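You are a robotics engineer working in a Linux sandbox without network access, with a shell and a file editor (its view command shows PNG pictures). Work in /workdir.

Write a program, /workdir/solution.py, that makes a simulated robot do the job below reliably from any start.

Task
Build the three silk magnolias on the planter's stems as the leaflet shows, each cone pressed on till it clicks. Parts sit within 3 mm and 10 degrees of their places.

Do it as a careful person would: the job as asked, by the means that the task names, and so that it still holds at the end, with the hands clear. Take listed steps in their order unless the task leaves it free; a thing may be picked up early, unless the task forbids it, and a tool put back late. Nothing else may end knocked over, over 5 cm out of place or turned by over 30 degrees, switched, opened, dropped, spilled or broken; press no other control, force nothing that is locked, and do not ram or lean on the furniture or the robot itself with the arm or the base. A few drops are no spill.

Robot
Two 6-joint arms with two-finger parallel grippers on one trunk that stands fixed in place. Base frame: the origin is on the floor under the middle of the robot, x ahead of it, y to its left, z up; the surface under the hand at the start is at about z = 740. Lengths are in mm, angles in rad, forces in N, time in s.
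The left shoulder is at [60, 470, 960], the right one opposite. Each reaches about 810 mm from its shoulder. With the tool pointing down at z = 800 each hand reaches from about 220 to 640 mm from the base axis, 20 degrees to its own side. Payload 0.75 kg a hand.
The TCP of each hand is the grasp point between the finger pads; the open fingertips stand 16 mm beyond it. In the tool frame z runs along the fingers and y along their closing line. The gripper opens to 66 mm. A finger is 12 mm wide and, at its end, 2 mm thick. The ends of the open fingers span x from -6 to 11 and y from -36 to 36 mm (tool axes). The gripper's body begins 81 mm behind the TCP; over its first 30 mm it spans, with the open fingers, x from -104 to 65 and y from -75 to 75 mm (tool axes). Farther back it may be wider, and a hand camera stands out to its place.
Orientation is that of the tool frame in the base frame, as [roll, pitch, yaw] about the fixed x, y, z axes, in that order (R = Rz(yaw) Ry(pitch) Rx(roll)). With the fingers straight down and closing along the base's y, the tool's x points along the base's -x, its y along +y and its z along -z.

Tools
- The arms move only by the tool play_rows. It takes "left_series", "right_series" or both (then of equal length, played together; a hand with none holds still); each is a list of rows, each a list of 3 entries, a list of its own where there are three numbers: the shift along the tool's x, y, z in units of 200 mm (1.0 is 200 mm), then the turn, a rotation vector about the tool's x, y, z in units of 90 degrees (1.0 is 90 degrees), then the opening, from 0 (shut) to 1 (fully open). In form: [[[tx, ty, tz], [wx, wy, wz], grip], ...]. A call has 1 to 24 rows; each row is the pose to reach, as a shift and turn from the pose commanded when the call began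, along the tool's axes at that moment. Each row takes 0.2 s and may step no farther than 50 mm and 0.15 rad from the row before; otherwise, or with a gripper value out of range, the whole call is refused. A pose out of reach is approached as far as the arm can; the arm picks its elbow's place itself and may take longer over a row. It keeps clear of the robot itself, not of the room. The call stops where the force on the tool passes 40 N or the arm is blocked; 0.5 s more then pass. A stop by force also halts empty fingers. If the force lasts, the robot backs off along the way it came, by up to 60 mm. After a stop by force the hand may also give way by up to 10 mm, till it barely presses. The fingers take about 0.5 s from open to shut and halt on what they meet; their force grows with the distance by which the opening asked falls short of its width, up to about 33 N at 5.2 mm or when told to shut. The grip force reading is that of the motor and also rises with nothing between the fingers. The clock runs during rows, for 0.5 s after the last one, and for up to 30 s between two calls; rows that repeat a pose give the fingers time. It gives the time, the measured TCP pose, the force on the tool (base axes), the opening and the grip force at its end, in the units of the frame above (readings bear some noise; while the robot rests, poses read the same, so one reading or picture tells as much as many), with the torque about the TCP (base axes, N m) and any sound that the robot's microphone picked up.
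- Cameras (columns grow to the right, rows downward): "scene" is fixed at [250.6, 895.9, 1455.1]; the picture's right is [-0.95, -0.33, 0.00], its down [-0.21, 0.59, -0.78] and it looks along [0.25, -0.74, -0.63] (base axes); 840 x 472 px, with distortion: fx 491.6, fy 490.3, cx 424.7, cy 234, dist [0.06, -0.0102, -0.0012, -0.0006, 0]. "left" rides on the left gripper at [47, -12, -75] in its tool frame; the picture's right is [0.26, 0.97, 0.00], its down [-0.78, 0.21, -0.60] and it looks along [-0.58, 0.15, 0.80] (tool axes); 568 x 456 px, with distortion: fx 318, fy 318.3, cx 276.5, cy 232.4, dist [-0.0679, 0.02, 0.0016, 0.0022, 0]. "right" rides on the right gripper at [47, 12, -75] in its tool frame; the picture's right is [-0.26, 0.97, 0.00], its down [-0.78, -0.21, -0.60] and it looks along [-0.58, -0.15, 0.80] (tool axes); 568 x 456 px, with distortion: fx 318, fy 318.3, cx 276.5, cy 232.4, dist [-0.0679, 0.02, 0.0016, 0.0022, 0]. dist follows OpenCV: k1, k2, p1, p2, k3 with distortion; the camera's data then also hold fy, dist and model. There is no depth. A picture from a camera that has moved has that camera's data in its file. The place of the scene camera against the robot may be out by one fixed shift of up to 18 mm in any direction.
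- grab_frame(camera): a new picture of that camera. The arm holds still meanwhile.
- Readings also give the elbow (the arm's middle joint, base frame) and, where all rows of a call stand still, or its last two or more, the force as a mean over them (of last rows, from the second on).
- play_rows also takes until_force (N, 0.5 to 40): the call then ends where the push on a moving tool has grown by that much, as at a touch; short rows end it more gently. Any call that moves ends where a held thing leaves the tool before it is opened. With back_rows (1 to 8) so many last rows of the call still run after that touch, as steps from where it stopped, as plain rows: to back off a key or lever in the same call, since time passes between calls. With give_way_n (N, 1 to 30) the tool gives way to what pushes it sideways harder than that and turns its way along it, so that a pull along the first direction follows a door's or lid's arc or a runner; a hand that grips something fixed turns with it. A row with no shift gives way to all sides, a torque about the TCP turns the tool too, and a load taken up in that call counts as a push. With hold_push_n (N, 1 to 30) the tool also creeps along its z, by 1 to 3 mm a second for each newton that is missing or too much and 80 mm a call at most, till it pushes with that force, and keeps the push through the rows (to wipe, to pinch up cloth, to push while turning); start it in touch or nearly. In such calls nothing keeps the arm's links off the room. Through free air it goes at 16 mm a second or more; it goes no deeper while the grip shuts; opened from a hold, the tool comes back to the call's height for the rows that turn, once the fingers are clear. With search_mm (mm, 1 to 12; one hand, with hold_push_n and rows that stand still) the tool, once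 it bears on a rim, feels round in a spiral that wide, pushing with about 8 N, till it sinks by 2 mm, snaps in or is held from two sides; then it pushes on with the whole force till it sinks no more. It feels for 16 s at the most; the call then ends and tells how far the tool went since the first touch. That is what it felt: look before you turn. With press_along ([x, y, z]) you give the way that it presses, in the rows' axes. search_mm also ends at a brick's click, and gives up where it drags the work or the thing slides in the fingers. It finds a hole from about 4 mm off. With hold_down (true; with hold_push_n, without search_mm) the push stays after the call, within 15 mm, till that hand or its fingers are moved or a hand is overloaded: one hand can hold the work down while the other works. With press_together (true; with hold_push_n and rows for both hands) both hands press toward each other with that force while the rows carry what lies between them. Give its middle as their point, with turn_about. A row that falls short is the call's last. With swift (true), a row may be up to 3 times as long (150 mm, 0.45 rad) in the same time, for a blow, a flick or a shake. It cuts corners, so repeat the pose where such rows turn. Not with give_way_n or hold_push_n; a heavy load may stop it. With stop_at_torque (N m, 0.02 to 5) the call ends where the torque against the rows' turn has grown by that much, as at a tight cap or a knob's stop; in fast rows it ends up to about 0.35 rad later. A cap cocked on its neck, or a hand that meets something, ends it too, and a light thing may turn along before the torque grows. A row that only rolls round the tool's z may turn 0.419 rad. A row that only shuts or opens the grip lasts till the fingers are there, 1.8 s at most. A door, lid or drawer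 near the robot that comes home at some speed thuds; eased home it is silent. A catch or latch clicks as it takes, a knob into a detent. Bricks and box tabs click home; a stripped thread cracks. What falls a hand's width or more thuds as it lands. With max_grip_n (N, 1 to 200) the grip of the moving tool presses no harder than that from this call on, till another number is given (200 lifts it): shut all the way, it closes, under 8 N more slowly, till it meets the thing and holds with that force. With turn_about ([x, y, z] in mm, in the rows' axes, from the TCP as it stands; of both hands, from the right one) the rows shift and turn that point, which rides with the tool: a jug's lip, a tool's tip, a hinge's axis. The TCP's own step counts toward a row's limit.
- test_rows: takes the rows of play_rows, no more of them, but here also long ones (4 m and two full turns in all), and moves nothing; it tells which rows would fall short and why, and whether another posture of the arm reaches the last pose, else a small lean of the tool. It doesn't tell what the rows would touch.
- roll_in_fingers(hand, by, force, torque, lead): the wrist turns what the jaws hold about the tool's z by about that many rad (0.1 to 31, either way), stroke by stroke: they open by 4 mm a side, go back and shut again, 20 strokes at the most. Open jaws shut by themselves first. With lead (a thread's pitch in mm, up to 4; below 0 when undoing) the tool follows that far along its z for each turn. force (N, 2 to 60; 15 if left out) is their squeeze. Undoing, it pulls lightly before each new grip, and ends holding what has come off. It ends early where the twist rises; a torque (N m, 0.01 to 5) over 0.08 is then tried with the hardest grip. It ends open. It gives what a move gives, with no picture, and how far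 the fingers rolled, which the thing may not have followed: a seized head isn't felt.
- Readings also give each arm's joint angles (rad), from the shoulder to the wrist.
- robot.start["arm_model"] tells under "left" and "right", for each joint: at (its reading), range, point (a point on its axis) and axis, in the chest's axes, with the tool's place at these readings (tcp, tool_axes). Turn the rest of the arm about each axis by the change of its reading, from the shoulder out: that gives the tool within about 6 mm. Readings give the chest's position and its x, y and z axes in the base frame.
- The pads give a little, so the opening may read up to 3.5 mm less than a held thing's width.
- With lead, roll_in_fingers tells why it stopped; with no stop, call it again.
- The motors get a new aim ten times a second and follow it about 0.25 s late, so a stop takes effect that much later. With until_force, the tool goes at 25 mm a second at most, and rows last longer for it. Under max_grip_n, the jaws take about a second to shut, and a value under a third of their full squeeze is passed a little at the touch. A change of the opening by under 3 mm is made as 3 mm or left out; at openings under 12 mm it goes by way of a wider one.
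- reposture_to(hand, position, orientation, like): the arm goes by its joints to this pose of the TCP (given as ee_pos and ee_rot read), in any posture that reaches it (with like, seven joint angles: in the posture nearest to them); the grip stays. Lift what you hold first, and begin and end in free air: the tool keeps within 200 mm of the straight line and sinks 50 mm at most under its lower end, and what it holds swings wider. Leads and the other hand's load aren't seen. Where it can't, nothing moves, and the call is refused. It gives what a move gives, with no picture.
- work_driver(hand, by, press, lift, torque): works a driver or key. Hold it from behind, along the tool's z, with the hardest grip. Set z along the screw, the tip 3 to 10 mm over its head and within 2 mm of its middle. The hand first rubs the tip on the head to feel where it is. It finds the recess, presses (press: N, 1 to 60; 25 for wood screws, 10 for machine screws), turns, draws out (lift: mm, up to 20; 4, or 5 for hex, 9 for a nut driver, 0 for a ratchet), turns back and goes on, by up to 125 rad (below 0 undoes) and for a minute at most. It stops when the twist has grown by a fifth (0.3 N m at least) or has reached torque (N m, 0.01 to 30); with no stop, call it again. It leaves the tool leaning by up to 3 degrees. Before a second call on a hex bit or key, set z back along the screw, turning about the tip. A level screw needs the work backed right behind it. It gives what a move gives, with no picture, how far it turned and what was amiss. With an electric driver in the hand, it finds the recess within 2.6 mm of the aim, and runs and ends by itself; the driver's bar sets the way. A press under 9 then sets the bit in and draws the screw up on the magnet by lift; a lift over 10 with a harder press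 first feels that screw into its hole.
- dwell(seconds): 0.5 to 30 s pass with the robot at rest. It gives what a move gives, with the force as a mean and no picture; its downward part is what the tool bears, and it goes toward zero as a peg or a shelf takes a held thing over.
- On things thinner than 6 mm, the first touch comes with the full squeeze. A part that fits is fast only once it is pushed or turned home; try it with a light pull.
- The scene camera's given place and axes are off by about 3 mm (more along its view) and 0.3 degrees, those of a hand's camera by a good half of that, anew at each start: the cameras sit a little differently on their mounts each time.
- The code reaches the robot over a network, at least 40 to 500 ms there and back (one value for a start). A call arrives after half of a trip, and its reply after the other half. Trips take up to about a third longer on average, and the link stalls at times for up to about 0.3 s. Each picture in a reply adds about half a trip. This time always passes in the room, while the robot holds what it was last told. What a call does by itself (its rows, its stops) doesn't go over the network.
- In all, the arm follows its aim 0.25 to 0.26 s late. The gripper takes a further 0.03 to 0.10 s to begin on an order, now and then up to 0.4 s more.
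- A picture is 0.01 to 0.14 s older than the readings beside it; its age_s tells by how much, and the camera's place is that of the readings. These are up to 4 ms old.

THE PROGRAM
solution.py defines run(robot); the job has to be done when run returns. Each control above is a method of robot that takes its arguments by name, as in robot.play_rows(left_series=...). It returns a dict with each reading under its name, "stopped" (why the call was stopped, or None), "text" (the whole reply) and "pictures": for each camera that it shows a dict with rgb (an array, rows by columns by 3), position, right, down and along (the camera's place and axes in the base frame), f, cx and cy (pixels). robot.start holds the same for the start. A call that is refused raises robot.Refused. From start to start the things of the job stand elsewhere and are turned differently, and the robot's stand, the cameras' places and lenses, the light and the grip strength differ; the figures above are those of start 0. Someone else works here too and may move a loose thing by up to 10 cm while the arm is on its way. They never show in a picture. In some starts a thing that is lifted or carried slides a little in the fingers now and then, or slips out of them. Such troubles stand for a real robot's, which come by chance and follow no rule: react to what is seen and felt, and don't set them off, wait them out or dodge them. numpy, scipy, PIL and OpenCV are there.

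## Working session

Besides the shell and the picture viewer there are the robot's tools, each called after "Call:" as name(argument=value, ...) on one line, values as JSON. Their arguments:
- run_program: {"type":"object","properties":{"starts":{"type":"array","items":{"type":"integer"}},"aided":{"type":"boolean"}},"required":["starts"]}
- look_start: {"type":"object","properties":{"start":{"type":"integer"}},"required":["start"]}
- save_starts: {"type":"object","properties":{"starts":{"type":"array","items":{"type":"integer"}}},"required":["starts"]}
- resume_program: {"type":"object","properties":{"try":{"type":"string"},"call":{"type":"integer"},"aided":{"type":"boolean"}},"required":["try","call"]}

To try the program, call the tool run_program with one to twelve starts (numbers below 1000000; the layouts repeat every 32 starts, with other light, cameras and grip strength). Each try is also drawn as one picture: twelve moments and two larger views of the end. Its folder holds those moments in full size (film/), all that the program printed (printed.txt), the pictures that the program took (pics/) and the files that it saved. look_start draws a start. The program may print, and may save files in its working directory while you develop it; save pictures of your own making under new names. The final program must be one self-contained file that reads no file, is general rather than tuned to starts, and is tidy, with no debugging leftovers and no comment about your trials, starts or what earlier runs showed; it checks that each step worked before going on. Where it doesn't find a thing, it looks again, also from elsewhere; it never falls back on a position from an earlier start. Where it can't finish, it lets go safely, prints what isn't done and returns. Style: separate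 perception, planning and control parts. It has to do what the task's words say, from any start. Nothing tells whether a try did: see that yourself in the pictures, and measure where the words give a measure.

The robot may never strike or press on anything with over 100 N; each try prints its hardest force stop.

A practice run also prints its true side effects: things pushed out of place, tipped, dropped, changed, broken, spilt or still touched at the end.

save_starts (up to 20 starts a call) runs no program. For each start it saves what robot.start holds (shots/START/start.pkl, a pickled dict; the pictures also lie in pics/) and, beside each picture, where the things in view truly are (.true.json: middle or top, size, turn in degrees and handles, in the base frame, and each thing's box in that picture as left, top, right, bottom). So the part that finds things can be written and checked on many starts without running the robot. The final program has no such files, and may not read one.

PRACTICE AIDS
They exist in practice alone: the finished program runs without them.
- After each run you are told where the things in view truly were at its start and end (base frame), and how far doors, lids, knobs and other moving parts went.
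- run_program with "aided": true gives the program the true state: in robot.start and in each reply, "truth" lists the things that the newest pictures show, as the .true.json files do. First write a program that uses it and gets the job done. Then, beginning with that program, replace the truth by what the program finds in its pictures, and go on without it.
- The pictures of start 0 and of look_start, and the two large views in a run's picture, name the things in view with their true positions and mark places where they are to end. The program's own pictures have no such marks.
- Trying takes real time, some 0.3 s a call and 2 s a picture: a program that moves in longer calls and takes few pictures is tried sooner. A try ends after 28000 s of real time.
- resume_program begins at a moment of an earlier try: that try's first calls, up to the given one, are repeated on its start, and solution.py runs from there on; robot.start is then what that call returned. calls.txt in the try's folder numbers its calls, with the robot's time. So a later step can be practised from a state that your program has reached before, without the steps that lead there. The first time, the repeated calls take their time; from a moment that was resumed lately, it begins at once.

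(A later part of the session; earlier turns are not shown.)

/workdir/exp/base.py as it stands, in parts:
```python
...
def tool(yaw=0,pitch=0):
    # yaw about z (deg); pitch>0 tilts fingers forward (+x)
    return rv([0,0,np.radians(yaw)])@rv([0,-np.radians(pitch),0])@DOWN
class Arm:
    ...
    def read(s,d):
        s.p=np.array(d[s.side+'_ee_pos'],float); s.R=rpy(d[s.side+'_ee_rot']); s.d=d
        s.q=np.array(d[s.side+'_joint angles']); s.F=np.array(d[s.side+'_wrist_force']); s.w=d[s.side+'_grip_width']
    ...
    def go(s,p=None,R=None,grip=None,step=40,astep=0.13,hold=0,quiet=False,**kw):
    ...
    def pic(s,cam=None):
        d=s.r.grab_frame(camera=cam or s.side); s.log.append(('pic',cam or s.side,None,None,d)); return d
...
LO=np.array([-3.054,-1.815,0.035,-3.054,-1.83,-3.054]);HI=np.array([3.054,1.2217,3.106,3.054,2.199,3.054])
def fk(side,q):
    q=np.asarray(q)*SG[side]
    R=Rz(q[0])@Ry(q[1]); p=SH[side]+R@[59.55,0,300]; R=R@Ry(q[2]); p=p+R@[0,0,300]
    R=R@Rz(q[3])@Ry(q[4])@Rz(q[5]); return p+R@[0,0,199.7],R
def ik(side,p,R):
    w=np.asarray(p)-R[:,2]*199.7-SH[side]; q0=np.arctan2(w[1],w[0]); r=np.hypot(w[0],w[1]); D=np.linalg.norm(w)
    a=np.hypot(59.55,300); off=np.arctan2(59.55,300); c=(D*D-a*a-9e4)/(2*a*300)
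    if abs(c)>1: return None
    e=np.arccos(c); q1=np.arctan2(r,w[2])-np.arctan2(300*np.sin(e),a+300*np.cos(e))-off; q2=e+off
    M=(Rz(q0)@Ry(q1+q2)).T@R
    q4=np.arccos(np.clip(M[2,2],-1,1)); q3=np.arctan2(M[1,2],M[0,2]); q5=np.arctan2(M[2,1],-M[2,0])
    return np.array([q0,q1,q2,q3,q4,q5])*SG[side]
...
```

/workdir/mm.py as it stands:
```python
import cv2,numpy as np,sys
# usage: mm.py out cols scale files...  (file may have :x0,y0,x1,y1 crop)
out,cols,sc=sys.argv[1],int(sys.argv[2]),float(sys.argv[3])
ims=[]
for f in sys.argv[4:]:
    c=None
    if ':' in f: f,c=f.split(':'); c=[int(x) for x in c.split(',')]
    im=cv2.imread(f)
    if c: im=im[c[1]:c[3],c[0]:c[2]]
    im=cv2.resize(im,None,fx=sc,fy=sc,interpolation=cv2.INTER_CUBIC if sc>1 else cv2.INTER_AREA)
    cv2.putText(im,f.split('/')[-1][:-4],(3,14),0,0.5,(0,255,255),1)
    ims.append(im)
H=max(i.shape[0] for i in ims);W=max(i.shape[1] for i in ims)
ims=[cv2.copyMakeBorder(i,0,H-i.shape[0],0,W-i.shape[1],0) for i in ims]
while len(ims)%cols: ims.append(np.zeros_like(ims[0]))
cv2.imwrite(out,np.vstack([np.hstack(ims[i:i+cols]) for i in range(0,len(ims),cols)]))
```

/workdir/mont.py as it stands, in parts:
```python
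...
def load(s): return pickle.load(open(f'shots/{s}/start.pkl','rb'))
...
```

Call:
run_program(starts=[27])

```text
start 27: the program ran to its end; ended at 31 s after 24 calls; force stops 0; side effects: none; picture: runs/005_start27/film.png
truly, at the start (base frame, mm): stem planter middle [458.0, 179.0, 847.0], turned 91.0 degrees; leaf pair middle [567.0, 285.0, 746.0], turned -110.0 degrees; wide petal ring middle [310.0, 497.0, 751.0], turned -86.0 degrees; narrow petal ring middle [304.0, -230.0, 756.0], turned -173.0 degrees; stamen ring middle [468.0, -36.0, 745.0], turned 152.0 degrees; leaf pair middle [520.0, -227.0, 746.0], turned -110.0 degrees; wide petal ring middle [307.0, 329.0, 751.0], turned 48.0 degrees; narrow petal ring middle [414.0, -219.0, 756.0], turned -68.0 degrees; stamen ring middle [322.0, 124.0, 745.0], turned -163.0 degrees; leaf pair middle [686.0, -156.0, 746.0], turned 51.0 degrees; wide petal ring middle [565.0, 480.0, 751.0], turned 14.0 degrees; narrow petal ring middle [300.0, -99.0, 756.0], turned 148.0 degrees; stamen ring middle [400.0, -2.0, 745.0], turned 103.0 degrees; flower cone middle [554.0, 174.0, 748.0], turned 160.0 degrees; flower cone middle [342.0, 175.0, 748.0], turned 13.0 degrees; flower cone middle [290.0, 16.0, 748.0], turned 11.0 degrees
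truly, at the end (base frame, mm): stem planter middle [458.0, 179.0, 847.0], turned 91.0 degrees; leaf pair middle [567.0, 285.0, 746.0], turned -110.0 degrees; wide petal ring middle [310.0, 497.0, 751.0], turned -86.0 degrees; narrow petal ring middle [304.0, -230.0, 756.0], turned -173.0 degrees; stamen ring middle [468.0, -36.0, 745.0], turned 152.0 degrees; leaf pair middle [520.0, -227.0, 746.0], turned -110.0 degrees; wide petal ring middle [307.0, 329.0, 751.0], turned 48.0 degrees; narrow petal ring middle [414.0, -219.0, 756.0], turned -68.0 degrees; stamen ring middle [322.0, 124.0, 745.0], turned -163.0 degrees; leaf pair middle [686.0, -156.0, 746.0], turned 51.0 degrees; wide petal ring middle [565.0, 480.0, 751.0], turned 14.0 degrees; narrow petal ring middle [300.0, -99.0, 756.0], turned 148.0 degrees; stamen ring middle [400.0, -2.0, 745.0], turned 103.0 degrees; flower cone middle [554.0, 174.0, 748.0], turned 160.0 degrees; flower cone middle [342.0, 175.0, 748.0], turned 13.0 degrees; flower cone middle [290.0, 16.0, 748.0], turned 11.0 degrees
left t 1.7 cmd [ 380.  330. 1080.] err [ 0.  -0.6 -0.5] rot err [-0.04  0.42  0.21] F [ 5.8 -3.3  4.2] w 65.9 stop None []
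right t 3.9 cmd [ 450. -150. 1000.] err [-0.8  1.  -5.9] rot err [-0.66  0.63 -0.29] F [10.3  8.8  0.5] w 65.9 stop None []
[ 0.68  1.02  0.85 -0.14  0.41  0.18]
right t 6.1 cmd [630. -20. 850.] err [-5.7  0.7 -1.3] rot err [-0.15  0.64  0.22] F [-14.6 -11.9   1.6] w 65.9 stop None []
[ 0.7   1.2   0.6  -0.37  0.42  0.44]
right t 7.6 cmd [655.  -5. 830.] err [-0.2 -2.9  0.5] rot err [ 0.25  0.27 -0.19] F [-13.8 -14.    3.6] w 65.9 stop None []
right t 10.0 cmd [ 500. -150.  900.] err [ 1.6  2.7 -6.1] rot err [-0.29  0.52  0.28] F [ 8.2  6.3 -4.5] w 65.9 stop None []
right t 11.7 cmd [380. -80. 940.] err [ 2.2  0.  -5.3] rot err [-0.5   0.45 -0.09] F [ 6.7  8.7 -3.9] w 65.9 stop None []
right t 13.4 cmd [420.   5. 935.] err [-2.9 -2.9 -0.9] rot err [ 0.21  0.76 -0.31] F [-3.8 -9.1  2.3] w 65.9 stop None []
right t 15.8 cmd [ 350. -150. 1000.] err [ 6.9  2.  -3.8] rot err [-0.16 -0.24  0.15] F [ 6.2  8.4 -0.3] w 65.9 stop None []
[ 0.25  0.21  1.5   0.01  0.65 -0.02]
left t 17.9 cmd [ 600.  330. 1060.] err [-5.1  1.2 -3.2] rot err [-0.13  1.19 -0.13] F [-9.7  2.8 -2.6] w 65.9 stop None []
[ 0.3   0.9   0.73 -0.03  0.81  0.05]
left t 20.1 cmd [730. 270. 930.] err [-3.2  1.1 -4.7] rot err [-0.19  0.77  0.1 ] F [-18.1   6.2  -1.4] w 65.9 stop None []
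[ 0.46  0.97  0.62 -0.02  0.69  0.03]
left t 22.1 cmd [720. 150. 950.] err [-3.3 -0.4 -4.4] rot err [ 0.38  0.94 -0.26] F [-18.9   8.9  -0.6] w 65.9 stop None []
[ 0.51  0.92  0.98  0.03  0.37 -0.03]
left t 24.8 cmd [ 600.  330. 1060.] err [ 3.1  0.4 -8.6] rot err [-0.33  0.94  0.04] F [11.5 -3.7  0.4] w 65.9 stop None []
left t 27.1 cmd [ 330.  400. 1000.] err [1.4 1.2 2.9] rot err [-0.4  -0.28 -0.02] F [ 5.6 -1.9  1.8] w 65.9 stop None []
left t 29.2 cmd [400. 330. 935.] err [-2.6  2.   0.4] rot err [-0.14  0.38 -0.13] F [-6.5  2.1  2.2] w 65.9 stop None []
left t 30.6 cmd [425. 320. 935.] err [-4.5  2.2 -0.1] rot err [-0.4   0.37  0.17] F [-7.1  3.2  2. ] w 65.9 stop None []
```

```bash
cd /workdir; P=runs/005_start27/pics; ls $P/*.png | xargs -n1 basename | tr '\n' ' '; F=$(ls $P/*.png | tail -n +4); python3 mm.py v/m.png 3 1.0 $F
```

```text
000_left.png 000_right.png 000_scene.png 005_right.png 007_right.png 011_right.png 013_right.png 017_left.png 019_left.png 021_left.png 026_left.png 029_left.png 
```

View /workdir/v/m.png

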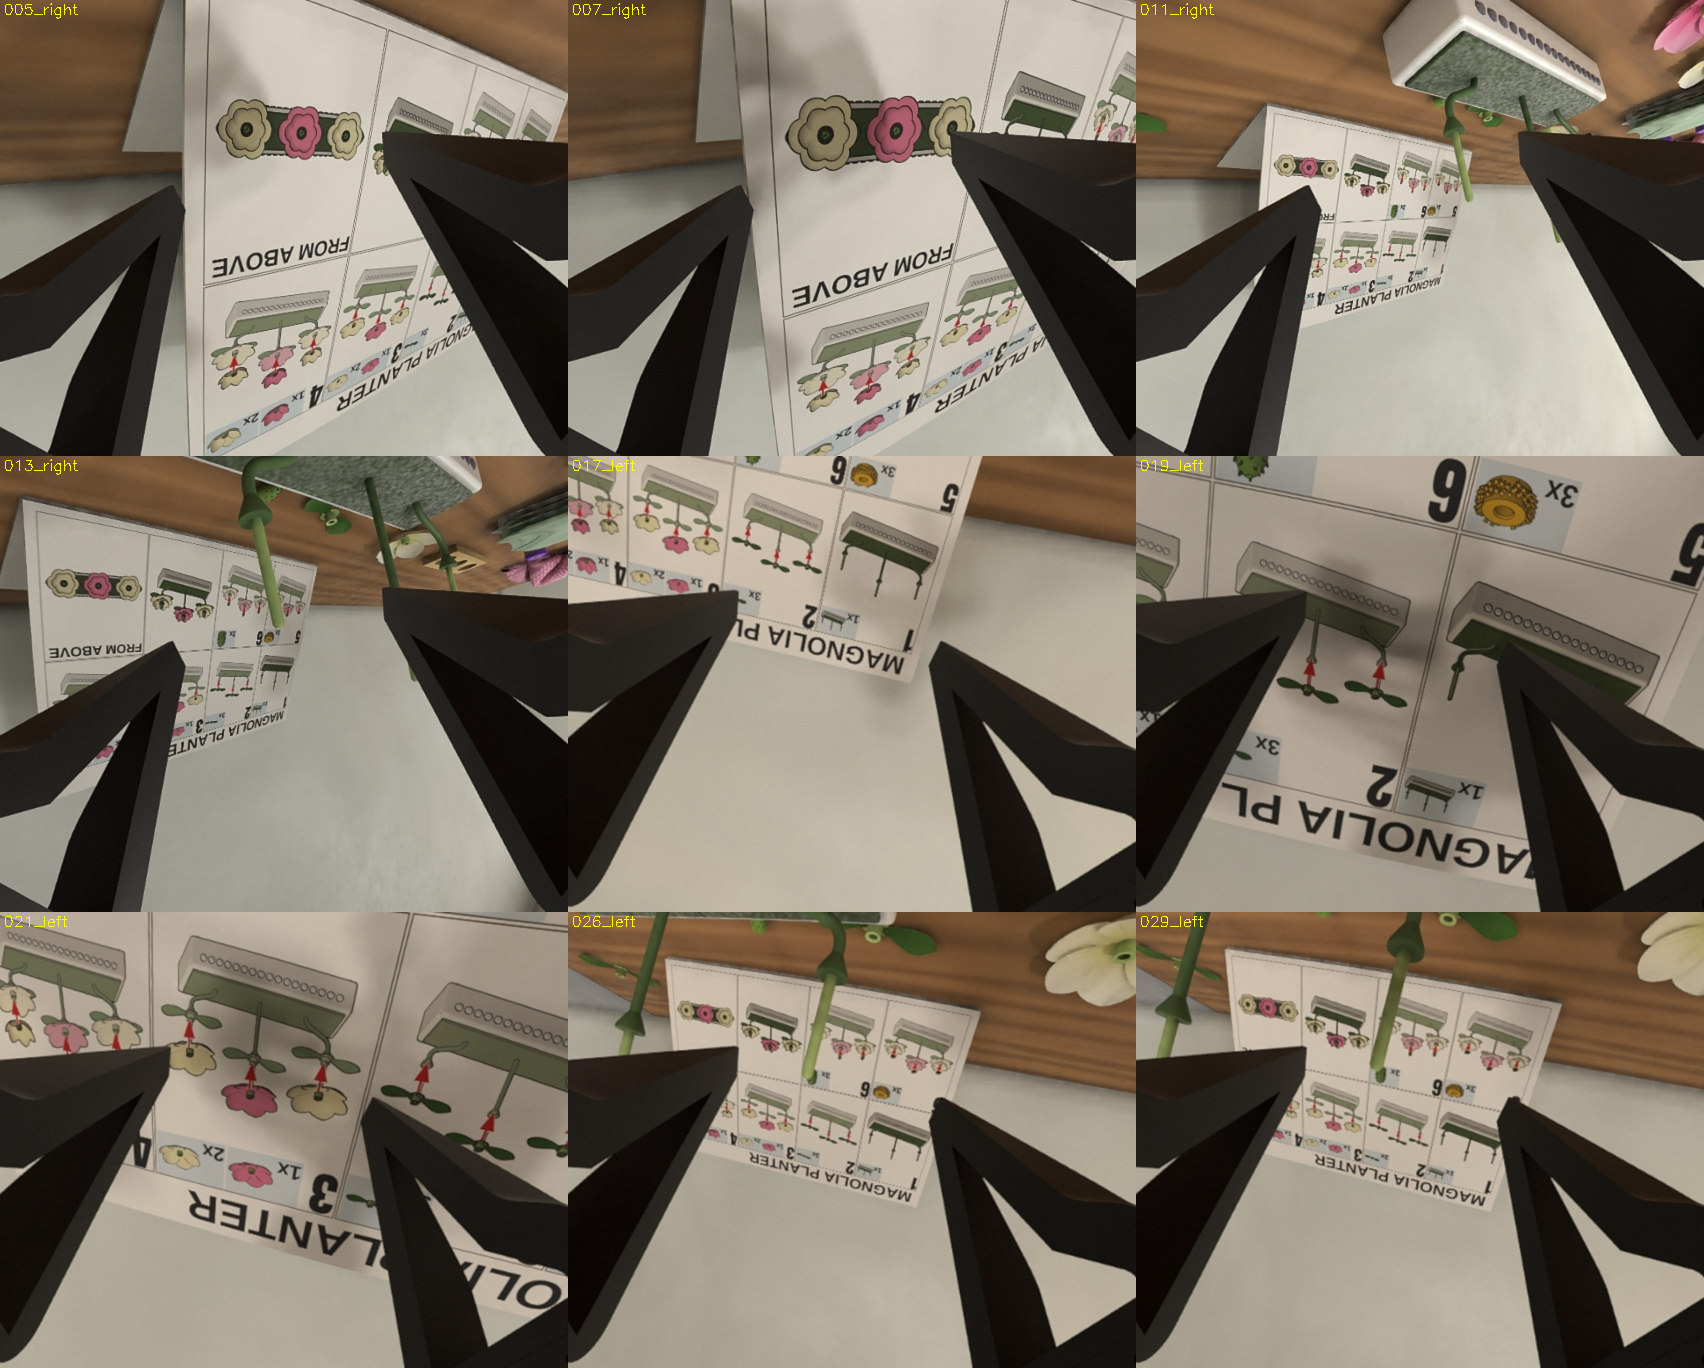

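```bash
cd /workdir; P=runs/005_start27/pics; python3 mm.py v/m.png 2 3.6 $P/007_right.png:200,70,440,190 $P/005_right.png:200,80,440,200 $P/013_right.png:190,0,330,200 $P/029_left.png:190,0,330,200
```

```text
(no output)
```

View /workdir/v/m.png

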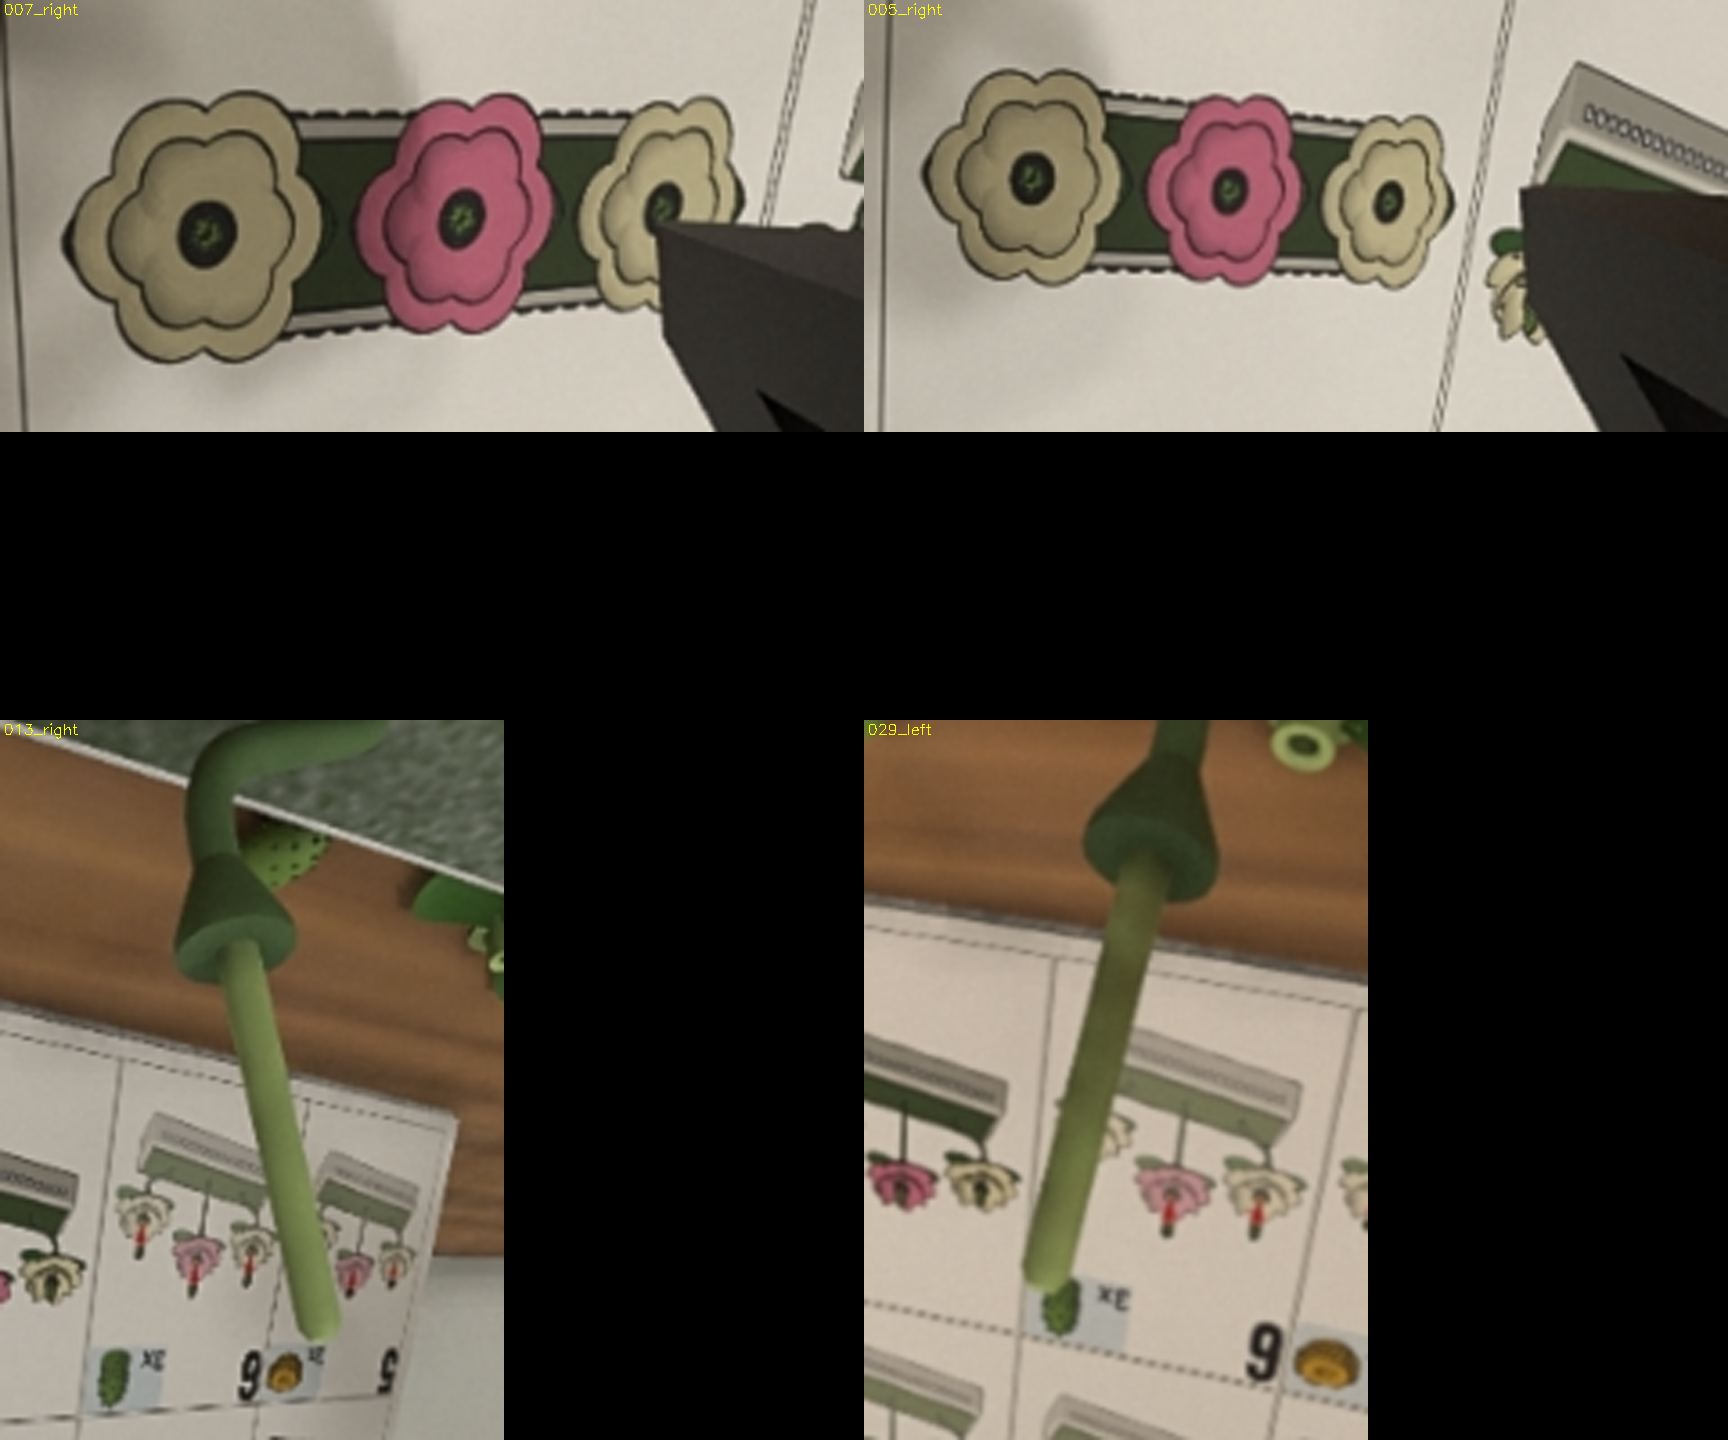

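```bash
cd /workdir; cat > exp/e3.py <<'E'
def run(robot):
    log=[('start',None,None,None,robot.start)]
    L=Arm(robot,'left',log)
    p=np.array([500,330,1030.]);R=tool(-20,40)
    d=robot.reposture_to(hand='left',position=list(p),orientation=list(Rot.from_matrix(R).as_euler('xyz')))
    print(d['text']); L.read(d); L.cp=p; L.cR=R
    q0=ik('left',p,R)
    for j in range(6):
        out=[]
        for a in [0,5,10,15,20,25,30,35,40,35,30,25,20,15,10,5,0,-5,-10,-15,-20,-25,-30,30,-30,0]:
            q=q0.copy();q[j]+=a/1000
            L.go(*fk('left',q),quiet=True)
            out.append(np.r_[a,(ik('left',L.p,L.R)-q0)*1000])
        print('joint',j); print(np.round(np.array(out).T).astype(int))
    for i in range(3):
        d=robot.dwell(seconds=2); L.read(d); print((ik('left',L.p,L.R)-q0)*1000)
    pickle.dump(log,open('log.pkl','wb'))
E
cat exp/base.py exp/e3.py > solution.py
```

```text
(no output)
```

Call:
run_program(starts=[27])

```text
start 27: the program ran to its end; ended at 167 s after 160 calls; force stops 0; side effects: none; picture: runs/006_start27/film.png
truly, at the start (base frame, mm): stem planter middle [458.0, 179.0, 847.0], turned 91.0 degrees; leaf pair middle [567.0, 285.0, 746.0], turned -110.0 degrees; wide petal ring middle [310.0, 497.0, 751.0], turned -86.0 degrees; narrow petal ring middle [304.0, -230.0, 756.0], turned -173.0 degrees; stamen ring middle [468.0, -36.0, 745.0], turned 152.0 degrees; leaf pair middle [520.0, -227.0, 746.0], turned -110.0 degrees; wide petal ring middle [307.0, 329.0, 751.0], turned 48.0 degrees; narrow petal ring middle [414.0, -219.0, 756.0], turned -68.0 degrees; stamen ring middle [322.0, 124.0, 745.0], turned -163.0 degrees; leaf pair middle [686.0, -156.0, 746.0], turned 51.0 degrees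; wide petal ring middle [565.0, 480.0, 751.0], turned 14.0 degrees; narrow petal ring middle [300.0, -99.0, 756.0], turned 148.0 degrees; stamen ring middle [400.0, -2.0, 745.0], turned 103.0 degrees; flower cone middle [554.0, 174.0, 748.0], turned 160.0 degrees; flower cone middle [342.0, 175.0, 748.0], turned 13.0 degrees; flower cone middle [290.0, 16.0, 748.0], turned 11.0 degrees
truly, at the end (base frame, mm): stem planter middle [458.0, 179.0, 847.0], turned 91.0 degrees; leaf pair middle [567.0, 285.0, 746.0], turned -110.0 degrees; wide petal ring middle [310.0, 497.0, 751.0], turned -86.0 degrees; narrow petal ring middle [304.0, -230.0, 756.0], turned -173.0 degrees; stamen ring middle [468.0, -36.0, 745.0], turned 152.0 degrees; leaf pair middle [520.0, -227.0, 746.0], turned -110.0 degrees; wide petal ring middle [307.0, 329.0, 751.0], turned 48.0 degrees; narrow petal ring middle [414.0, -219.0, 756.0], turned -68.0 degrees; stamen ring middle [322.0, 124.0, 745.0], turned -163.0 degrees; leaf pair middle [686.0, -156.0, 746.0], turned 51.0 degrees; wide petal ring middle [565.0, 480.0, 751.0], turned 14.0 degrees; narrow petal ring middle [300.0, -99.0, 756.0], turned 148.0 degrees; stamen ring middle [400.0, -2.0, 745.0], turned 103.0 degrees; flower cone middle [554.0, 174.0, 748.0], turned 160.0 degrees; flower cone middle [342.0, 175.0, 748.0], turned 13.0 degrees; flower cone middle [290.0, 16.0, 748.0], turned 11.0 degrees
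 1]
 [ 12   8   1   2  -3  -9 -10  -7  -4  -7  -8   6   0  -2   0   5   4   4   0   1   0  -2  -1  -2  -9  -7]]
joint 3
[[  0   5  10  15  20  25  30  35  40  35  30  25  20  15  10   5   0  -5 -10 -15 -20 -25 -30  30 -30   0]
 [ -2  -2  -2  -2  -2  -1  -2  -2  -1  -1  -2  -1  -1  -2  -2  -2  -2  -1  -1  -4  -6  -5  -5  -5  -4  -4]
 [  8   9   8   8   8   8   8   8   8   8   8   8   8   8   8   8   8   7   7   8   8   8   7   7   8   8]
 [  2   5   6   7   6   6   6   5   6   7   7   6   7   8   9   8   8  10  11  10  10  10  11  11  10   9]
 [  5  10  11  12  14  24  29  30  37  39  40  20  25  26  26  11  10  -8  -8  -9 -14 -14 -16  29 -19  -2]
 [  2   2   1   0   1   4   5   6   1   2   2   2   1   1   0   2   2  -1  -1   1   0   0  -1   2   4   6]
 [ -7 -10  -2  -1  -2   1  -3  -2  -1  -2  -3   7  -7  -8  -8  -5  -6   2   2  -6  -6 -15 -16 -11  -8  -1]]
joint 4
[[  0   5  10  15  20  25  30  35  40  35  30  25  20  15  10   5   0  -5 -10 -15 -20 -25 -30  30 -30   0]
 [ -4  -4  -5  -4  -4  -5  -4  -4  -4  -5  -4  -4  -4  -4  -4  -5  -4  -3  -4  -5  -3  -2  -2  -2  -1  -4]
 [  8   8   7   7   7   8   7   7   7   7   6   7   6   7   7   6   6   6   5   5   6   6   6   6   7   7]
 [  9   9   9   9  10   9  13  13  14  13  15  13  14  14  14  13  14  13  14  13  12  12  12  13  11  11]
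 [ -3  -3  10  10  10  14  11   2   8  10   8  10  10  11  11  14   3   2   3   8   4   2   1   4   0  14]
 [  6   6  19  20  19  29  26  34  37  40  37  31  28  21  19   5   4   4  -7  -6 -16 -16 -18  28 -13  -1]
 [  2   2 -15 -15 -15 -18 -13  -9 -14 -15 -12 -14 -15 -14 -14 -17  -7  -6  -7 -12  -6  -3  -2  -5  -4 -19]]
joint 5
[[  0   5  10  15  20  25  30  35  40  35  30  25  20  15  10   5   0  -5 -10 -15 -20 -25 -30  30 -30   0]
 [ -4  -3  -3  -4  -4  -4  -4  -5  -3  -3  -4  -3  -3  -3  -3  -4  -3  -3  -2  -2  -3  -3  -3  -4  -5  -3]
 [  7   7   7   6   6   6   6   7   7   7   7   6   6   6   6   6   6   7   7   6   7   7   7   7   7   6]
 [ 11  11  11  12  11  10  10   9   9   8   8   9  10  10  10   9   9   7   8  10   8   8   8  10  10  12]
 [ 14  10  10  11   8   8   8   5   0  -1   4   2   3   2   5  10   6   2  -3  -1   2   2   2  11  -1   3]
 [ -1  -1  -1  -3   5   5   3   7   7   8   8   6   5   5   6   6   6   9   9   6   8   8   8   5   2  -4]
 [-20  -9  -9  -4   8   8  15  28  33  33  29  25  19  15   4  -1  -3  -8  -3  -5 -27 -27 -27  12 -28  -8]]
[-3.23  7.03 11.1   7.17 -1.57 -7.92]
[-2.47  7.17 11.64  4.2  -2.42 -3.37]
[-4.08  7.32 11.46  5.97 -2.29 -6.07]
```

```bash
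cd /workdir; head -50 runs/006_start27/printed.txt | cut -c1-150; python3 - <<'E'
exec(open('exp/base.py').read())
L=pickle.load(open('runs/006_start27/log.pkl','rb'))
G=[e for e in L if e[0]=='go']
for e in G[:26]+G[104:130]:
    print(e[4]['t'],e[4]['left_ee_pos'],np.array(e[4]['left_ee_pos'])-e[2],e[4]['left_ee_rot'],e[4]['left_joint angles'],e[4]['left_wrist_force'])
E
```

```text
t: 1.8
left_ee_pos: [500.0, 329.3, 1017.7]
left_ee_rot: [3.141, 0.661, 2.792]
left_wrist_force: [9.9, -3.1, 1.4]
left_ft_torque: [0.09, 0.27, 0.0]
left_grip_width: 65.9
left_finger_force: 0.0
left_joint angles: [0.295, -0.026, 0.0, 1.887, 0.056, 0.62, -0.089]
left_elbow: [109.9, 455.0, 1261.0]
right_ee_pos: [332.1, -118.3, 1035.6]
right_ee_rot: [-3.13, -0.01, -3.138]
right_wrist_force: [-4.3, -4.4, -2.7]
right_ft_torque: [0.14, -0.24, 0.0]
right_grip_width: 65.9
right_finger_force: 0.0
right_joint angles: [0.913, 0.309, 0.0, 1.237, 0.002, 1.611, 0.908]
right_elbow: [151.0, -353.0, 1228.0]
chest position: [0.1, 0.1, 960.2]
chest axes: [[1.0, 0.0, 0.0], [0.0, 1.0, 0.0], [0.0, 0.0, 1.0]]
joint 0
[[  0   5  10  15  20  25  30  35  40  35  30  25  20  15  10   5   0  -5 -10 -15 -20 -25 -30  30 -30   0]
 [  2   6   9  16  23  28  27  31  36  35  29  26  19  15  11   7  -1  -5 -10 -15 -19 -24 -28  29 -30  -3]
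 [ 24  23  23  23  22  22  21  21  21  21  20  19  19  19  18  18  17  18  17  17  17  17  17  17  18  18]
 [  0   1   6   7   5   5   8   7   7   7   7   7   8   8   8   7   8   8   8   7   7   7   7   6   5   4]
 [ -3  -9  -6  -6 -16 -18   1   1   0   2   7   1  -6  -1   3  -1   8   7   8   2   1   0   1   1   1  -1]
 [  7   7  -1  -2   2   4   0   0   1   1   1   3   1   2   4   6   5   4   5   6   5   5   5   5   6   6]
 [  4  12   7   5  18  18   0   0   2  -4 -11  -3   4  -6  -2   4  -8  -6 -10  -5   1  -1  -3   1   0  -4]]
joint 1
[[  0   5  10  15  20  25  30  35  40  35  30  25  20  15  10   5   0  -5 -10 -15 -20 -25 -30  30 -30   0]
 [ -2  -4  -5  -3  -2  -2   2   1   2   2   2   2   2   1   1   1   0   1   1   1   1   0   0  -1   2   4]
 [ 17  16  16  17  22  28  33  37  42  43  43  43  43  42  40  30  28  20  17  10   9   2  -3  33   2   8]
 [  5   5   5   6   5   6   8   6   7   7   6   6   6   6   5   7   6   6   7   7   6   7   6   6   6   5]
 [  1   7  13   1  -2  -3  -8  -5  -7  -4  -3  -3  -3   0   1  -2  -1   1   2  -2   5   6   0   4   2  -9]
 [  4   2   4   2   1  -3  -1   0   0   4   1   1   3   4   7   3   4   5   5   0   2   4   6   3   2   3]
 [ -7 -11 -15  -6  -1   1   8   5   8   5   5   5   5   2   1   0  -1   1  -2   1  -4  -5  -5  -6   1  11]]
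joint 2
[[  0   5  10  15  20  25  30  35  40  35  30  25  20  15  10   5   0  -5 -10 -15 -20 -25 -30  30 -30   0]
 [  4   4   2   3   2   0   0  -1   1   0   0   0   0   0  -1   0   0   0  -1  -1  -1  -1  -1  -1  -3  -2]
 [  8   8   8  10   9   9   9   9  10   9   9   8   9   9   8   9   9  10   9   9   9   9   9   9   8   8]
 [  5   5   8  16  21  29  31  35  45  46  42  43  36  32  28  19  16   6   1   0   0  -7 -14  39 -11   2]
 [ -7  -3   3   0   6   9   5   5   2   5   6  -2   2   5  -2  -6  -5  -5  -3  -3  -2   1   2   3   5   5]
 [  3  -2   3   5   1   1   4   1   3   2  10   8  10   7   2   6   2   5   9   6   4   5   6   1  -1   1]
 [ 12   8   1   2  -3  -9 -10  -7  -4  -7  -8   6   0  -2   0   5   4   4   0   1   0  -2  -1  -2  -9  -7]]
joint 3
[[  0   5  10  15  20  25  30  35  40  35  30  25  20  15  10   5   0  -5 -10 -15 -20 -25 -30  30 -30   0]
 [ -2  -2  -2  -2  -2  -1  -2  -2  -1  -1  -2  -1  -1  -2  -2  -2  -2  -1  -1  -4  -6  -5  -5  -5  -4  -4]
 [  8   9   8   8   8   8   8   8   8   8   8   8   8   8   8   8   8   7   7   8   8   8   7   7   8   8]
 [  2   5   6   7   6   6   6   5   6   7   7   6   7   8   9   8   8  10  11  10  10  10  11  11  10   9]
 [  5  10  11  12  14  24  29  30  37  39  40  20  25  26  26  11  10  -8  -8  -9 -14 -14 -16  29 -19  -2]
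 [  2   2   1   0   1   4   5   6   1   2   2   2   1   1   0   2   2  -1  -1   1   0   0  -1   2   4   6]
2.8 [500.2, 329.1, 1017.9] [  0.2  -0.9 -12.1] [-3.14, 0.667, 2.793] [0.295, -0.026, 0.0, 1.89, 0.061, 0.614, -0.094] [10.3, -3.9, 1.0]
3.8 [499.5, 328.2, 1018.1] [  0.21   0.4  -11.9 ] [-3.141, 0.667, 2.793] [0.298, -0.028, 0.0, 1.89, 0.054, 0.614, -0.086] [9.3, -2.3, 0.7]
4.8 [499.2, 326.8, 1017.1] [  0.62   1.19 -12.9 ] [-3.142, 0.67, 2.787] [0.3, -0.028, 0.0, 1.895, 0.058, 0.606, -0.091] [10.7, -3.4, 1.5]
5.8 [498.0, 323.8, 1016.9] [  0.15   0.38 -13.1 ] [3.14, 0.67, 2.778] [0.309, -0.028, 0.0, 1.895, 0.056, 0.606, -0.091] [7.2, -2.0, -1.4]
6.8 [497.2, 321.9, 1017.3] [  0.09   0.67 -12.7 ] [3.138, 0.668, 2.777] [0.314, -0.028, 0.0, 1.897, 0.049, 0.606, -0.08] [5.9, -2.1, -2.5]
7.8 [496.2, 319.9, 1017.1] [ -0.16   0.86 -12.9 ] [3.136, 0.666, 2.77] [0.319, -0.03, 0.0, 1.895, 0.047, 0.609, -0.08] [3.7, -1.0, -2.1]
8.8 [495.6, 318.1, 1017.2] [ -0.     1.24 -12.8 ] [-3.138, 0.67, 2.768] [0.319, -0.03, 0.0, 1.897, 0.065, 0.607, -0.096] [8.2, -3.1, 0.7]
9.8 [495.1, 316.4, 1017.4] [  0.27   1.71 -12.6 ] [-3.138, 0.67, 2.764] [0.323, -0.03, 0.0, 1.897, 0.065, 0.607, -0.096] [6.8, -0.5, -2.8]
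10.8 [494.4, 314.6, 1017.5] [  0.35   2.08 -12.5 ] [-3.138, 0.67, 2.761] [0.328, -0.03, 0.0, 1.897, 0.065, 0.607, -0.096] [7.0, -1.7, -1.4]
11.8 [494.3, 314.5, 1017.6] [ -0.53  -0.19 -12.4 ] [-3.14, 0.67, 2.756] [0.328, -0.03, 0.0, 1.897, 0.065, 0.607, -0.099] [6.1, -2.1, -1.8]
12.8 [495.0, 316.8, 1017.6] [ -0.6   -0.06 -12.4 ] [-3.14, 0.67, 2.758] [0.321, -0.031, 0.0, 1.897, 0.068, 0.607, -0.105] [7.8, -2.7, -1.8]
13.8 [495.3, 318.6, 1017.8] [ -1.06  -0.44 -12.2 ] [-3.141, 0.669, 2.764] [0.319, -0.031, 0.0, 1.897, 0.059, 0.609, -0.094] [4.2, -2.2, -1.8]
15.1 [496.7, 322.5, 1017.8] [ -0.41   1.27 -12.2 ] [3.14, 0.67, 2.774] [0.311, -0.031, 0.0, 1.897, 0.059, 0.609, -0.094] [3.5, -0.2, -2.3]
16.1 [496.9, 323.6, 1018.0] [ -0.95   0.18 -12.  ] [3.138, 0.67, 2.77] [0.309, -0.031, 0.0, 1.897, 0.061, 0.609, -0.099] [5.8, -2.3, -2.1]
17.1 [497.1, 325.4, 1017.7] [ -1.48  -0.21 -12.3 ] [-3.137, 0.668, 2.784] [0.302, -0.031, 0.0, 1.897, 0.068, 0.611, -0.099] [2.7, -1.7, -3.0]
18.1 [497.7, 327.4, 1017.9] [ -1.59  -0.4  -12.1 ] [-3.137, 0.667, 2.791] [0.298, -0.031, 0.0, 1.897, 0.066, 0.613, -0.096] [5.0, -0.9, -2.2]
19.1 [498.4, 330.1, 1018.1] [ -1.6   0.1 -11.9] [-3.136, 0.668, 2.793] [0.291, -0.033, 0.0, 1.897, 0.072, 0.613, -0.105] [0.9, -0.9, -1.3]
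20.0 [499.2, 331.9, 1018.0] [ -1.49  -0.3  -12.  ] [-3.136, 0.669, 2.798] [0.288, -0.033, 0.0, 1.897, 0.068, 0.613, -0.099] [0.8, 0.3, -1.9]
21.0 [499.8, 334.0, 1018.3] [ -1.58  -0.41 -11.7 ] [-3.138, 0.669, 2.799] [0.283, -0.033, 0.0, 1.897, 0.07, 0.613, -0.103] [1.3, -0.7, -2.1]
22.1 [500.5, 336.6, 1018.5] [ -1.55  -0.02 -11.5 ] [-3.14, 0.668, 2.805] [0.278, -0.033, 0.0, 1.897, 0.068, 0.613, -0.103] [0.5, -1.3, -1.8]
23.2 [501.2, 338.5, 1018.5] [ -1.51  -0.33 -11.5 ] [-3.138, 0.669, 2.814] [0.274, -0.033, 0.0, 1.897, 0.065, 0.613, -0.096] [0.1, -1.0, -2.3]
24.2 [502.1, 341.0, 1018.9] [ -1.26  -0.04 -11.1 ] [-3.14, 0.67, 2.817] [0.267, -0.033, 0.0, 1.897, 0.066, 0.613, -0.101] [0.8, -0.4, -1.6]
25.2 [502.4, 342.3, 1019.0] [ -1.6   -0.96 -11.  ] [-3.14, 0.67, 2.819] [0.265, -0.033, 0.0, 1.895, 0.066, 0.613, -0.099] [-0.5, -0.4, -1.2]
26.2 [494.6, 317.4, 1019.0] [ -1.     0.54 -11.  ] [-3.138, 0.67, 2.766] [0.323, -0.033, 0.0, 1.895, 0.063, 0.613, -0.094] [0.1, 1.5, -0.1]
27.3 [503.1, 343.5, 1019.1] [ -0.9    0.24 -10.9 ] [-3.139, 0.67, 2.824] [0.262, -0.033, 0.0, 1.895, 0.063, 0.613, -0.096] [0.6, -0.2, -1.0]
28.5 [499.6, 331.6, 1019.3] [ -0.4   1.6 -10.7] [3.14, 0.67, 2.791] [0.29, -0.033, 0.0, 1.895, 0.063, 0.611, -0.101] [-0.5, 0.4, -1.3]
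107.4 [498.1, 332.6, 1021.8] [-1.9  2.6 -8.2] [-3.142, 0.675, 2.796] [0.288, -0.044, 0.0, 1.899, 0.065, 0.613, -0.098] [-2.5, 1.0, -2.6]
108.4 [498.1, 332.6, 1021.9] [-1.15  2.43 -7.46] [-3.142, 0.675, 2.796] [0.288, -0.044, 0.0, 1.899, 0.065, 0.613, -0.098] [1.2, -0.5, -0.2]
109.3 [495.7, 332.0, 1020.5] [-2.8   1.66 -8.23] [-3.138, 0.663, 2.789] [0.288, -0.044, 0.0, 1.899, 0.073, 0.625, -0.112] [-4.7, 0.8, -2.4]
110.3 [495.6, 331.9, 1020.6] [-2.14  1.38 -7.5 ] [-3.138, 0.663, 2.789] [0.288, -0.044, 0.0, 1.899, 0.075, 0.627, -0.112] [-2.2, -0.9, -1.2]
111.3 [495.6, 331.9, 1020.5] [-1.38  1.21 -6.98] [-3.138, 0.663, 2.789] [0.288, -0.044, 0.0, 1.899, 0.075, 0.627, -0.112] [3.3, -0.8, 1.4]
112.3 [494.3, 331.9, 1019.4] [-1.92  1.04 -7.45] [-3.135, 0.654, 2.789] [0.288, -0.044, 0.0, 1.899, 0.077, 0.634, -0.113] [3.4, -1.2, 1.3]
113.3 [493.7, 332.0, 1018.4] [-1.76  0.96 -7.84] [-3.135, 0.653, 2.791] [0.288, -0.044, 0.0, 1.902, 0.077, 0.634, -0.113] [6.8, -2.0, 2.2]
114.3 [492.6, 333.5, 1017.1] [-2.09  2.28 -8.52] [3.142, 0.644, 2.788] [0.288, -0.044, 0.0, 1.902, 0.068, 0.641, -0.108] [3.2, -0.3, -1.1]
115.3 [492.0, 333.1, 1016.9] [-1.92  1.7  -8.11] [-3.137, 0.642, 2.789] [0.288, -0.044, 0.0, 1.904, 0.072, 0.644, -0.108] [3.7, -2.4, -0.2]
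116.2 [491.6, 333.2, 1016.6] [-3.09  1.98 -9.02] [-3.136, 0.639, 2.789] [0.288, -0.044, 0.0, 1.904, 0.072, 0.646, -0.108] [0.7, -0.6, -1.9]
117.2 [491.7, 333.2, 1016.7] [-3.76  2.16 -9.54] [-3.136, 0.641, 2.791] [0.288, -0.044, 0.0, 1.904, 0.072, 0.646, -0.108] [2.2, -0.6, 0.4]
118.2 [493.1, 332.5, 1018.0] [-3.12  1.64 -8.85] [-3.136, 0.649, 2.79] [0.288, -0.044, 0.0, 1.904, 0.073, 0.635, -0.11] [5.1, -1.8, 1.4]
119.2 [493.2, 332.5, 1018.0] [-3.78  1.81 -9.48] [-3.136, 0.651, 2.79] [0.288, -0.044, 0.0, 1.904, 0.073, 0.635, -0.112] [-1.9, 0.2, -0.4]
120.2 [494.4, 332.2, 1018.8] [-3.34  1.68 -9.3 ] [-3.136, 0.658, 2.791] [0.288, -0.044, 0.0, 1.902, 0.075, 0.628, -0.112] [0.8, 0.1, 1.5]
121.2 [494.7, 332.1, 1019.1] [-3.8   1.76 -9.63] [-3.136, 0.66, 2.791] [0.288, -0.044, 0.0, 1.902, 0.075, 0.627, -0.112] [1.9, 0.1, 0.4]
122.4 [496.8, 331.5, 1020.9] [-2.45  1.33 -8.46] [-3.136, 0.674, 2.791] [0.288, -0.044, 0.0, 1.904, 0.077, 0.613, -0.113] [1.0, -0.3, 0.2]
123.4 [497.1, 332.2, 1021.1] [-2.9  2.2 -8.9] [-3.142, 0.675, 2.791] [0.288, -0.044, 0.0, 1.902, 0.07, 0.611, -0.106] [0.7, 1.1, 0.1]
124.4 [497.2, 332.1, 1021.2] [-3.55  2.27 -9.44] [-3.142, 0.675, 2.791] [0.288, -0.044, 0.0, 1.902, 0.07, 0.611, -0.106] [-6.8, 1.1, -3.0]
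125.4 [498.7, 332.0, 1022.7] [-2.79  2.34 -8.59] [3.14, 0.686, 2.791] [0.288, -0.044, 0.0, 1.902, 0.068, 0.6, -0.106] [1.7, 0.2, 1.0]
126.3 [498.7, 331.9, 1022.8] [-3.53  2.41 -9.13] [-3.141, 0.686, 2.791] [0.288, -0.044, 0.0, 1.902, 0.07, 0.6, -0.106] [-0.9, 0.1, -0.3]
127.3 [500.4, 331.1, 1024.1] [-2.57  1.77 -8.49] [-3.142, 0.696, 2.793] [0.29, -0.044, 0.0, 1.902, 0.07, 0.59, -0.105] [5.7, -1.8, 2.9]
128.3 [500.3, 330.7, 1024.2] [-3.4   1.54 -9.04] [-3.142, 0.696, 2.793] [0.29, -0.044, 0.0, 1.902, 0.068, 0.59, -0.101] [-1.6, 0.7, -1.0]
129.3 [500.6, 330.7, 1024.5] [-3.83  1.7  -9.4 ] [-3.142, 0.698, 2.794] [0.29, -0.044, 0.0, 1.902, 0.066, 0.588, -0.101] [-4.6, 1.2, -0.9]
130.3 [493.2, 332.3, 1018.3] [-2.26  1.26 -7.94] [-3.136, 0.651, 2.794] [0.29, -0.044, 0.0, 1.902, 0.066, 0.637, -0.098] [-0.7, -0.6, -2.2]
131.3 [500.0, 330.8, 1023.9] [ -4.43   1.8  -10.  ] [3.138, 0.693, 2.789] [0.29, -0.044, 0.0, 1.902, 0.066, 0.593, -0.105] [-3.2, 1.7, -0.7]
132.3 [498.3, 330.7, 1022.5] [-1.7  0.7 -7.5] [-3.139, 0.682, 2.787] [0.29, -0.044, 0.0, 1.901, 0.075, 0.606, -0.113] [-0.7, 0.4, -0.9]
```

```bash
cd /workdir; cat > exp/e4.py <<'E'
def run(robot):
    log=[('start',None,None,None,robot.start)]
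    L=Arm(robot,'left',log)
    p=np.array([420,310,985.]);R=tool(-25,35)
    L.go([380,330,1050],tool(-25,35))
    q0=ik('left',p,R)
    L.go(p,R);L.pic()
    for j in range(6):
        for sg in (1,-1):
            q=q0.copy();q[j]+=sg*(0.07 if j>2 else 0.04)
            L.go(*fk('left',q),quiet=True)
            L.go(p,R,quiet=True);L.pic()
    L.go([330,330,1000],tool(-25,20))
    # posture dependence: look at the table from many poses
    rng=np.random.default_rng(0)
    Rr=Arm(robot,'right',log)
    n=0
    Rr.go([330,-150,950],tool(35,0))
    while n<30:
        c=np.array([rng.uniform(300,430),rng.uniform(-200,-20),745]); 
        R=tool(rng.uniform(-30,110),rng.uniform(-25,35))
        dist=rng.uniform(200,330)
        a=R@[-0.58,-0.15,0.8]; p=c-a*dist-R@[47,12,-75]+R@[-20,0,0]
        q=ik('right',p,R)
        if q is None or (q<LO+.1).any() or (q>HI-.1).any() or p[2]<840 or p[1]>-40 or q[4]<0.4: continue
        Rr.go(p,R,quiet=True);Rr.pic();n+=1
    pickle.dump(log,open('log.pkl','wb'))
E
cat exp/base.py exp/e4.py > solution.py
```

```text
(no output)
```

Call:
run_program(starts=[27], aided=true)

```text
start 27: the program ran to its end; ended at 120 s after 101 calls; force stops 0; side effects: none; picture: runs/007_start27/film.png
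truly, at the start (base frame, mm): stem planter middle [458.0, 179.0, 847.0], turned 91.0 degrees; leaf pair middle [567.0, 285.0, 746.0], turned -110.0 degrees; wide petal ring middle [310.0, 497.0, 751.0], turned -86.0 degrees; narrow petal ring middle [304.0, -230.0, 756.0], turned -173.0 degrees; stamen ring middle [468.0, -36.0, 745.0], turned 152.0 degrees; leaf pair middle [520.0, -227.0, 746.0], turned -110.0 degrees; wide petal ring middle [307.0, 329.0, 751.0], turned 48.0 degrees; narrow petal ring middle [414.0, -219.0, 756.0], turned -68.0 degrees; stamen ring middle [322.0, 124.0, 745.0], turned -163.0 degrees; leaf pair middle [686.0, -156.0, 746.0], turned 51.0 degrees; wide petal ring middle [565.0, 480.0, 751.0], turned 14.0 degrees; narrow petal ring middle [300.0, -99.0, 756.0], turned 148.0 degrees; stamen ring middle [400.0, -2.0, 745.0], turned 103.0 degrees; flower cone middle [554.0, 174.0, 748.0], turned 160.0 degrees; flower cone middle [342.0, 175.0, 748.0], turned 13.0 degrees; flower cone middle [290.0, 16.0, 748.0], turned 11.0 degrees
truly, at the end (base frame, mm): stem planter middle [458.0, 179.0, 847.0], turned 91.0 degrees; leaf pair middle [567.0, 285.0, 746.0], turned -110.0 degrees; wide petal ring middle [310.0, 497.0, 751.0], turned -86.0 degrees; narrow petal ring middle [304.0, -230.0, 756.0], turned -173.0 degrees; stamen ring middle [468.0, -36.0, 745.0], turned 152.0 degrees; leaf pair middle [520.0, -227.0, 746.0], turned -110.0 degrees; wide petal ring middle [307.0, 329.0, 751.0], turned 48.0 degrees; narrow petal ring middle [414.0, -219.0, 756.0], turned -68.0 degrees; stamen ring middle [322.0, 124.0, 745.0], turned -163.0 degrees; leaf pair middle [686.0, -156.0, 746.0], turned 51.0 degrees; wide petal ring middle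 [565.0, 480.0, 751.0], turned 14.0 degrees; narrow petal ring middle [300.0, -99.0, 756.0], turned 148.0 degrees; stamen ring middle [400.0, -2.0, 745.0], turned 103.0 degrees; flower cone middle [554.0, 174.0, 748.0], turned 160.0 degrees; flower cone middle [342.0, 175.0, 748.0], turned 13.0 degrees; flower cone middle [290.0, 16.0, 748.0], turned 11.0 degrees
left t 1.9 cmd [ 380.  330. 1050.] err [ 0.6 -1.3 -0.4] rot err [-0.07  0.47  0.03] F [ 6.2 -3.   3.3] w 65.9 stop None []
left t 3.1 cmd [420. 310. 985.] err [0.  0.1 5.3] rot err [-0.67 -0.27  0.26] F [ 2.1 -0.7  3.9] w 65.9 stop None []
left t 34.5 cmd [ 330.  330. 1000.] err [ 0.1  0.5 -1.1] rot err [-0.39 -0.26 -0.11] F [ 7.6 -2.6  0.6] w 65.9 stop None []
right t 36.4 cmd [ 330. -150.  950.] err [-0.7  1.5 -4.1] rot err [-0.72  0.47 -0.24] F [ 9.5  9.9 -0.3] w 65.9 stop None []
```

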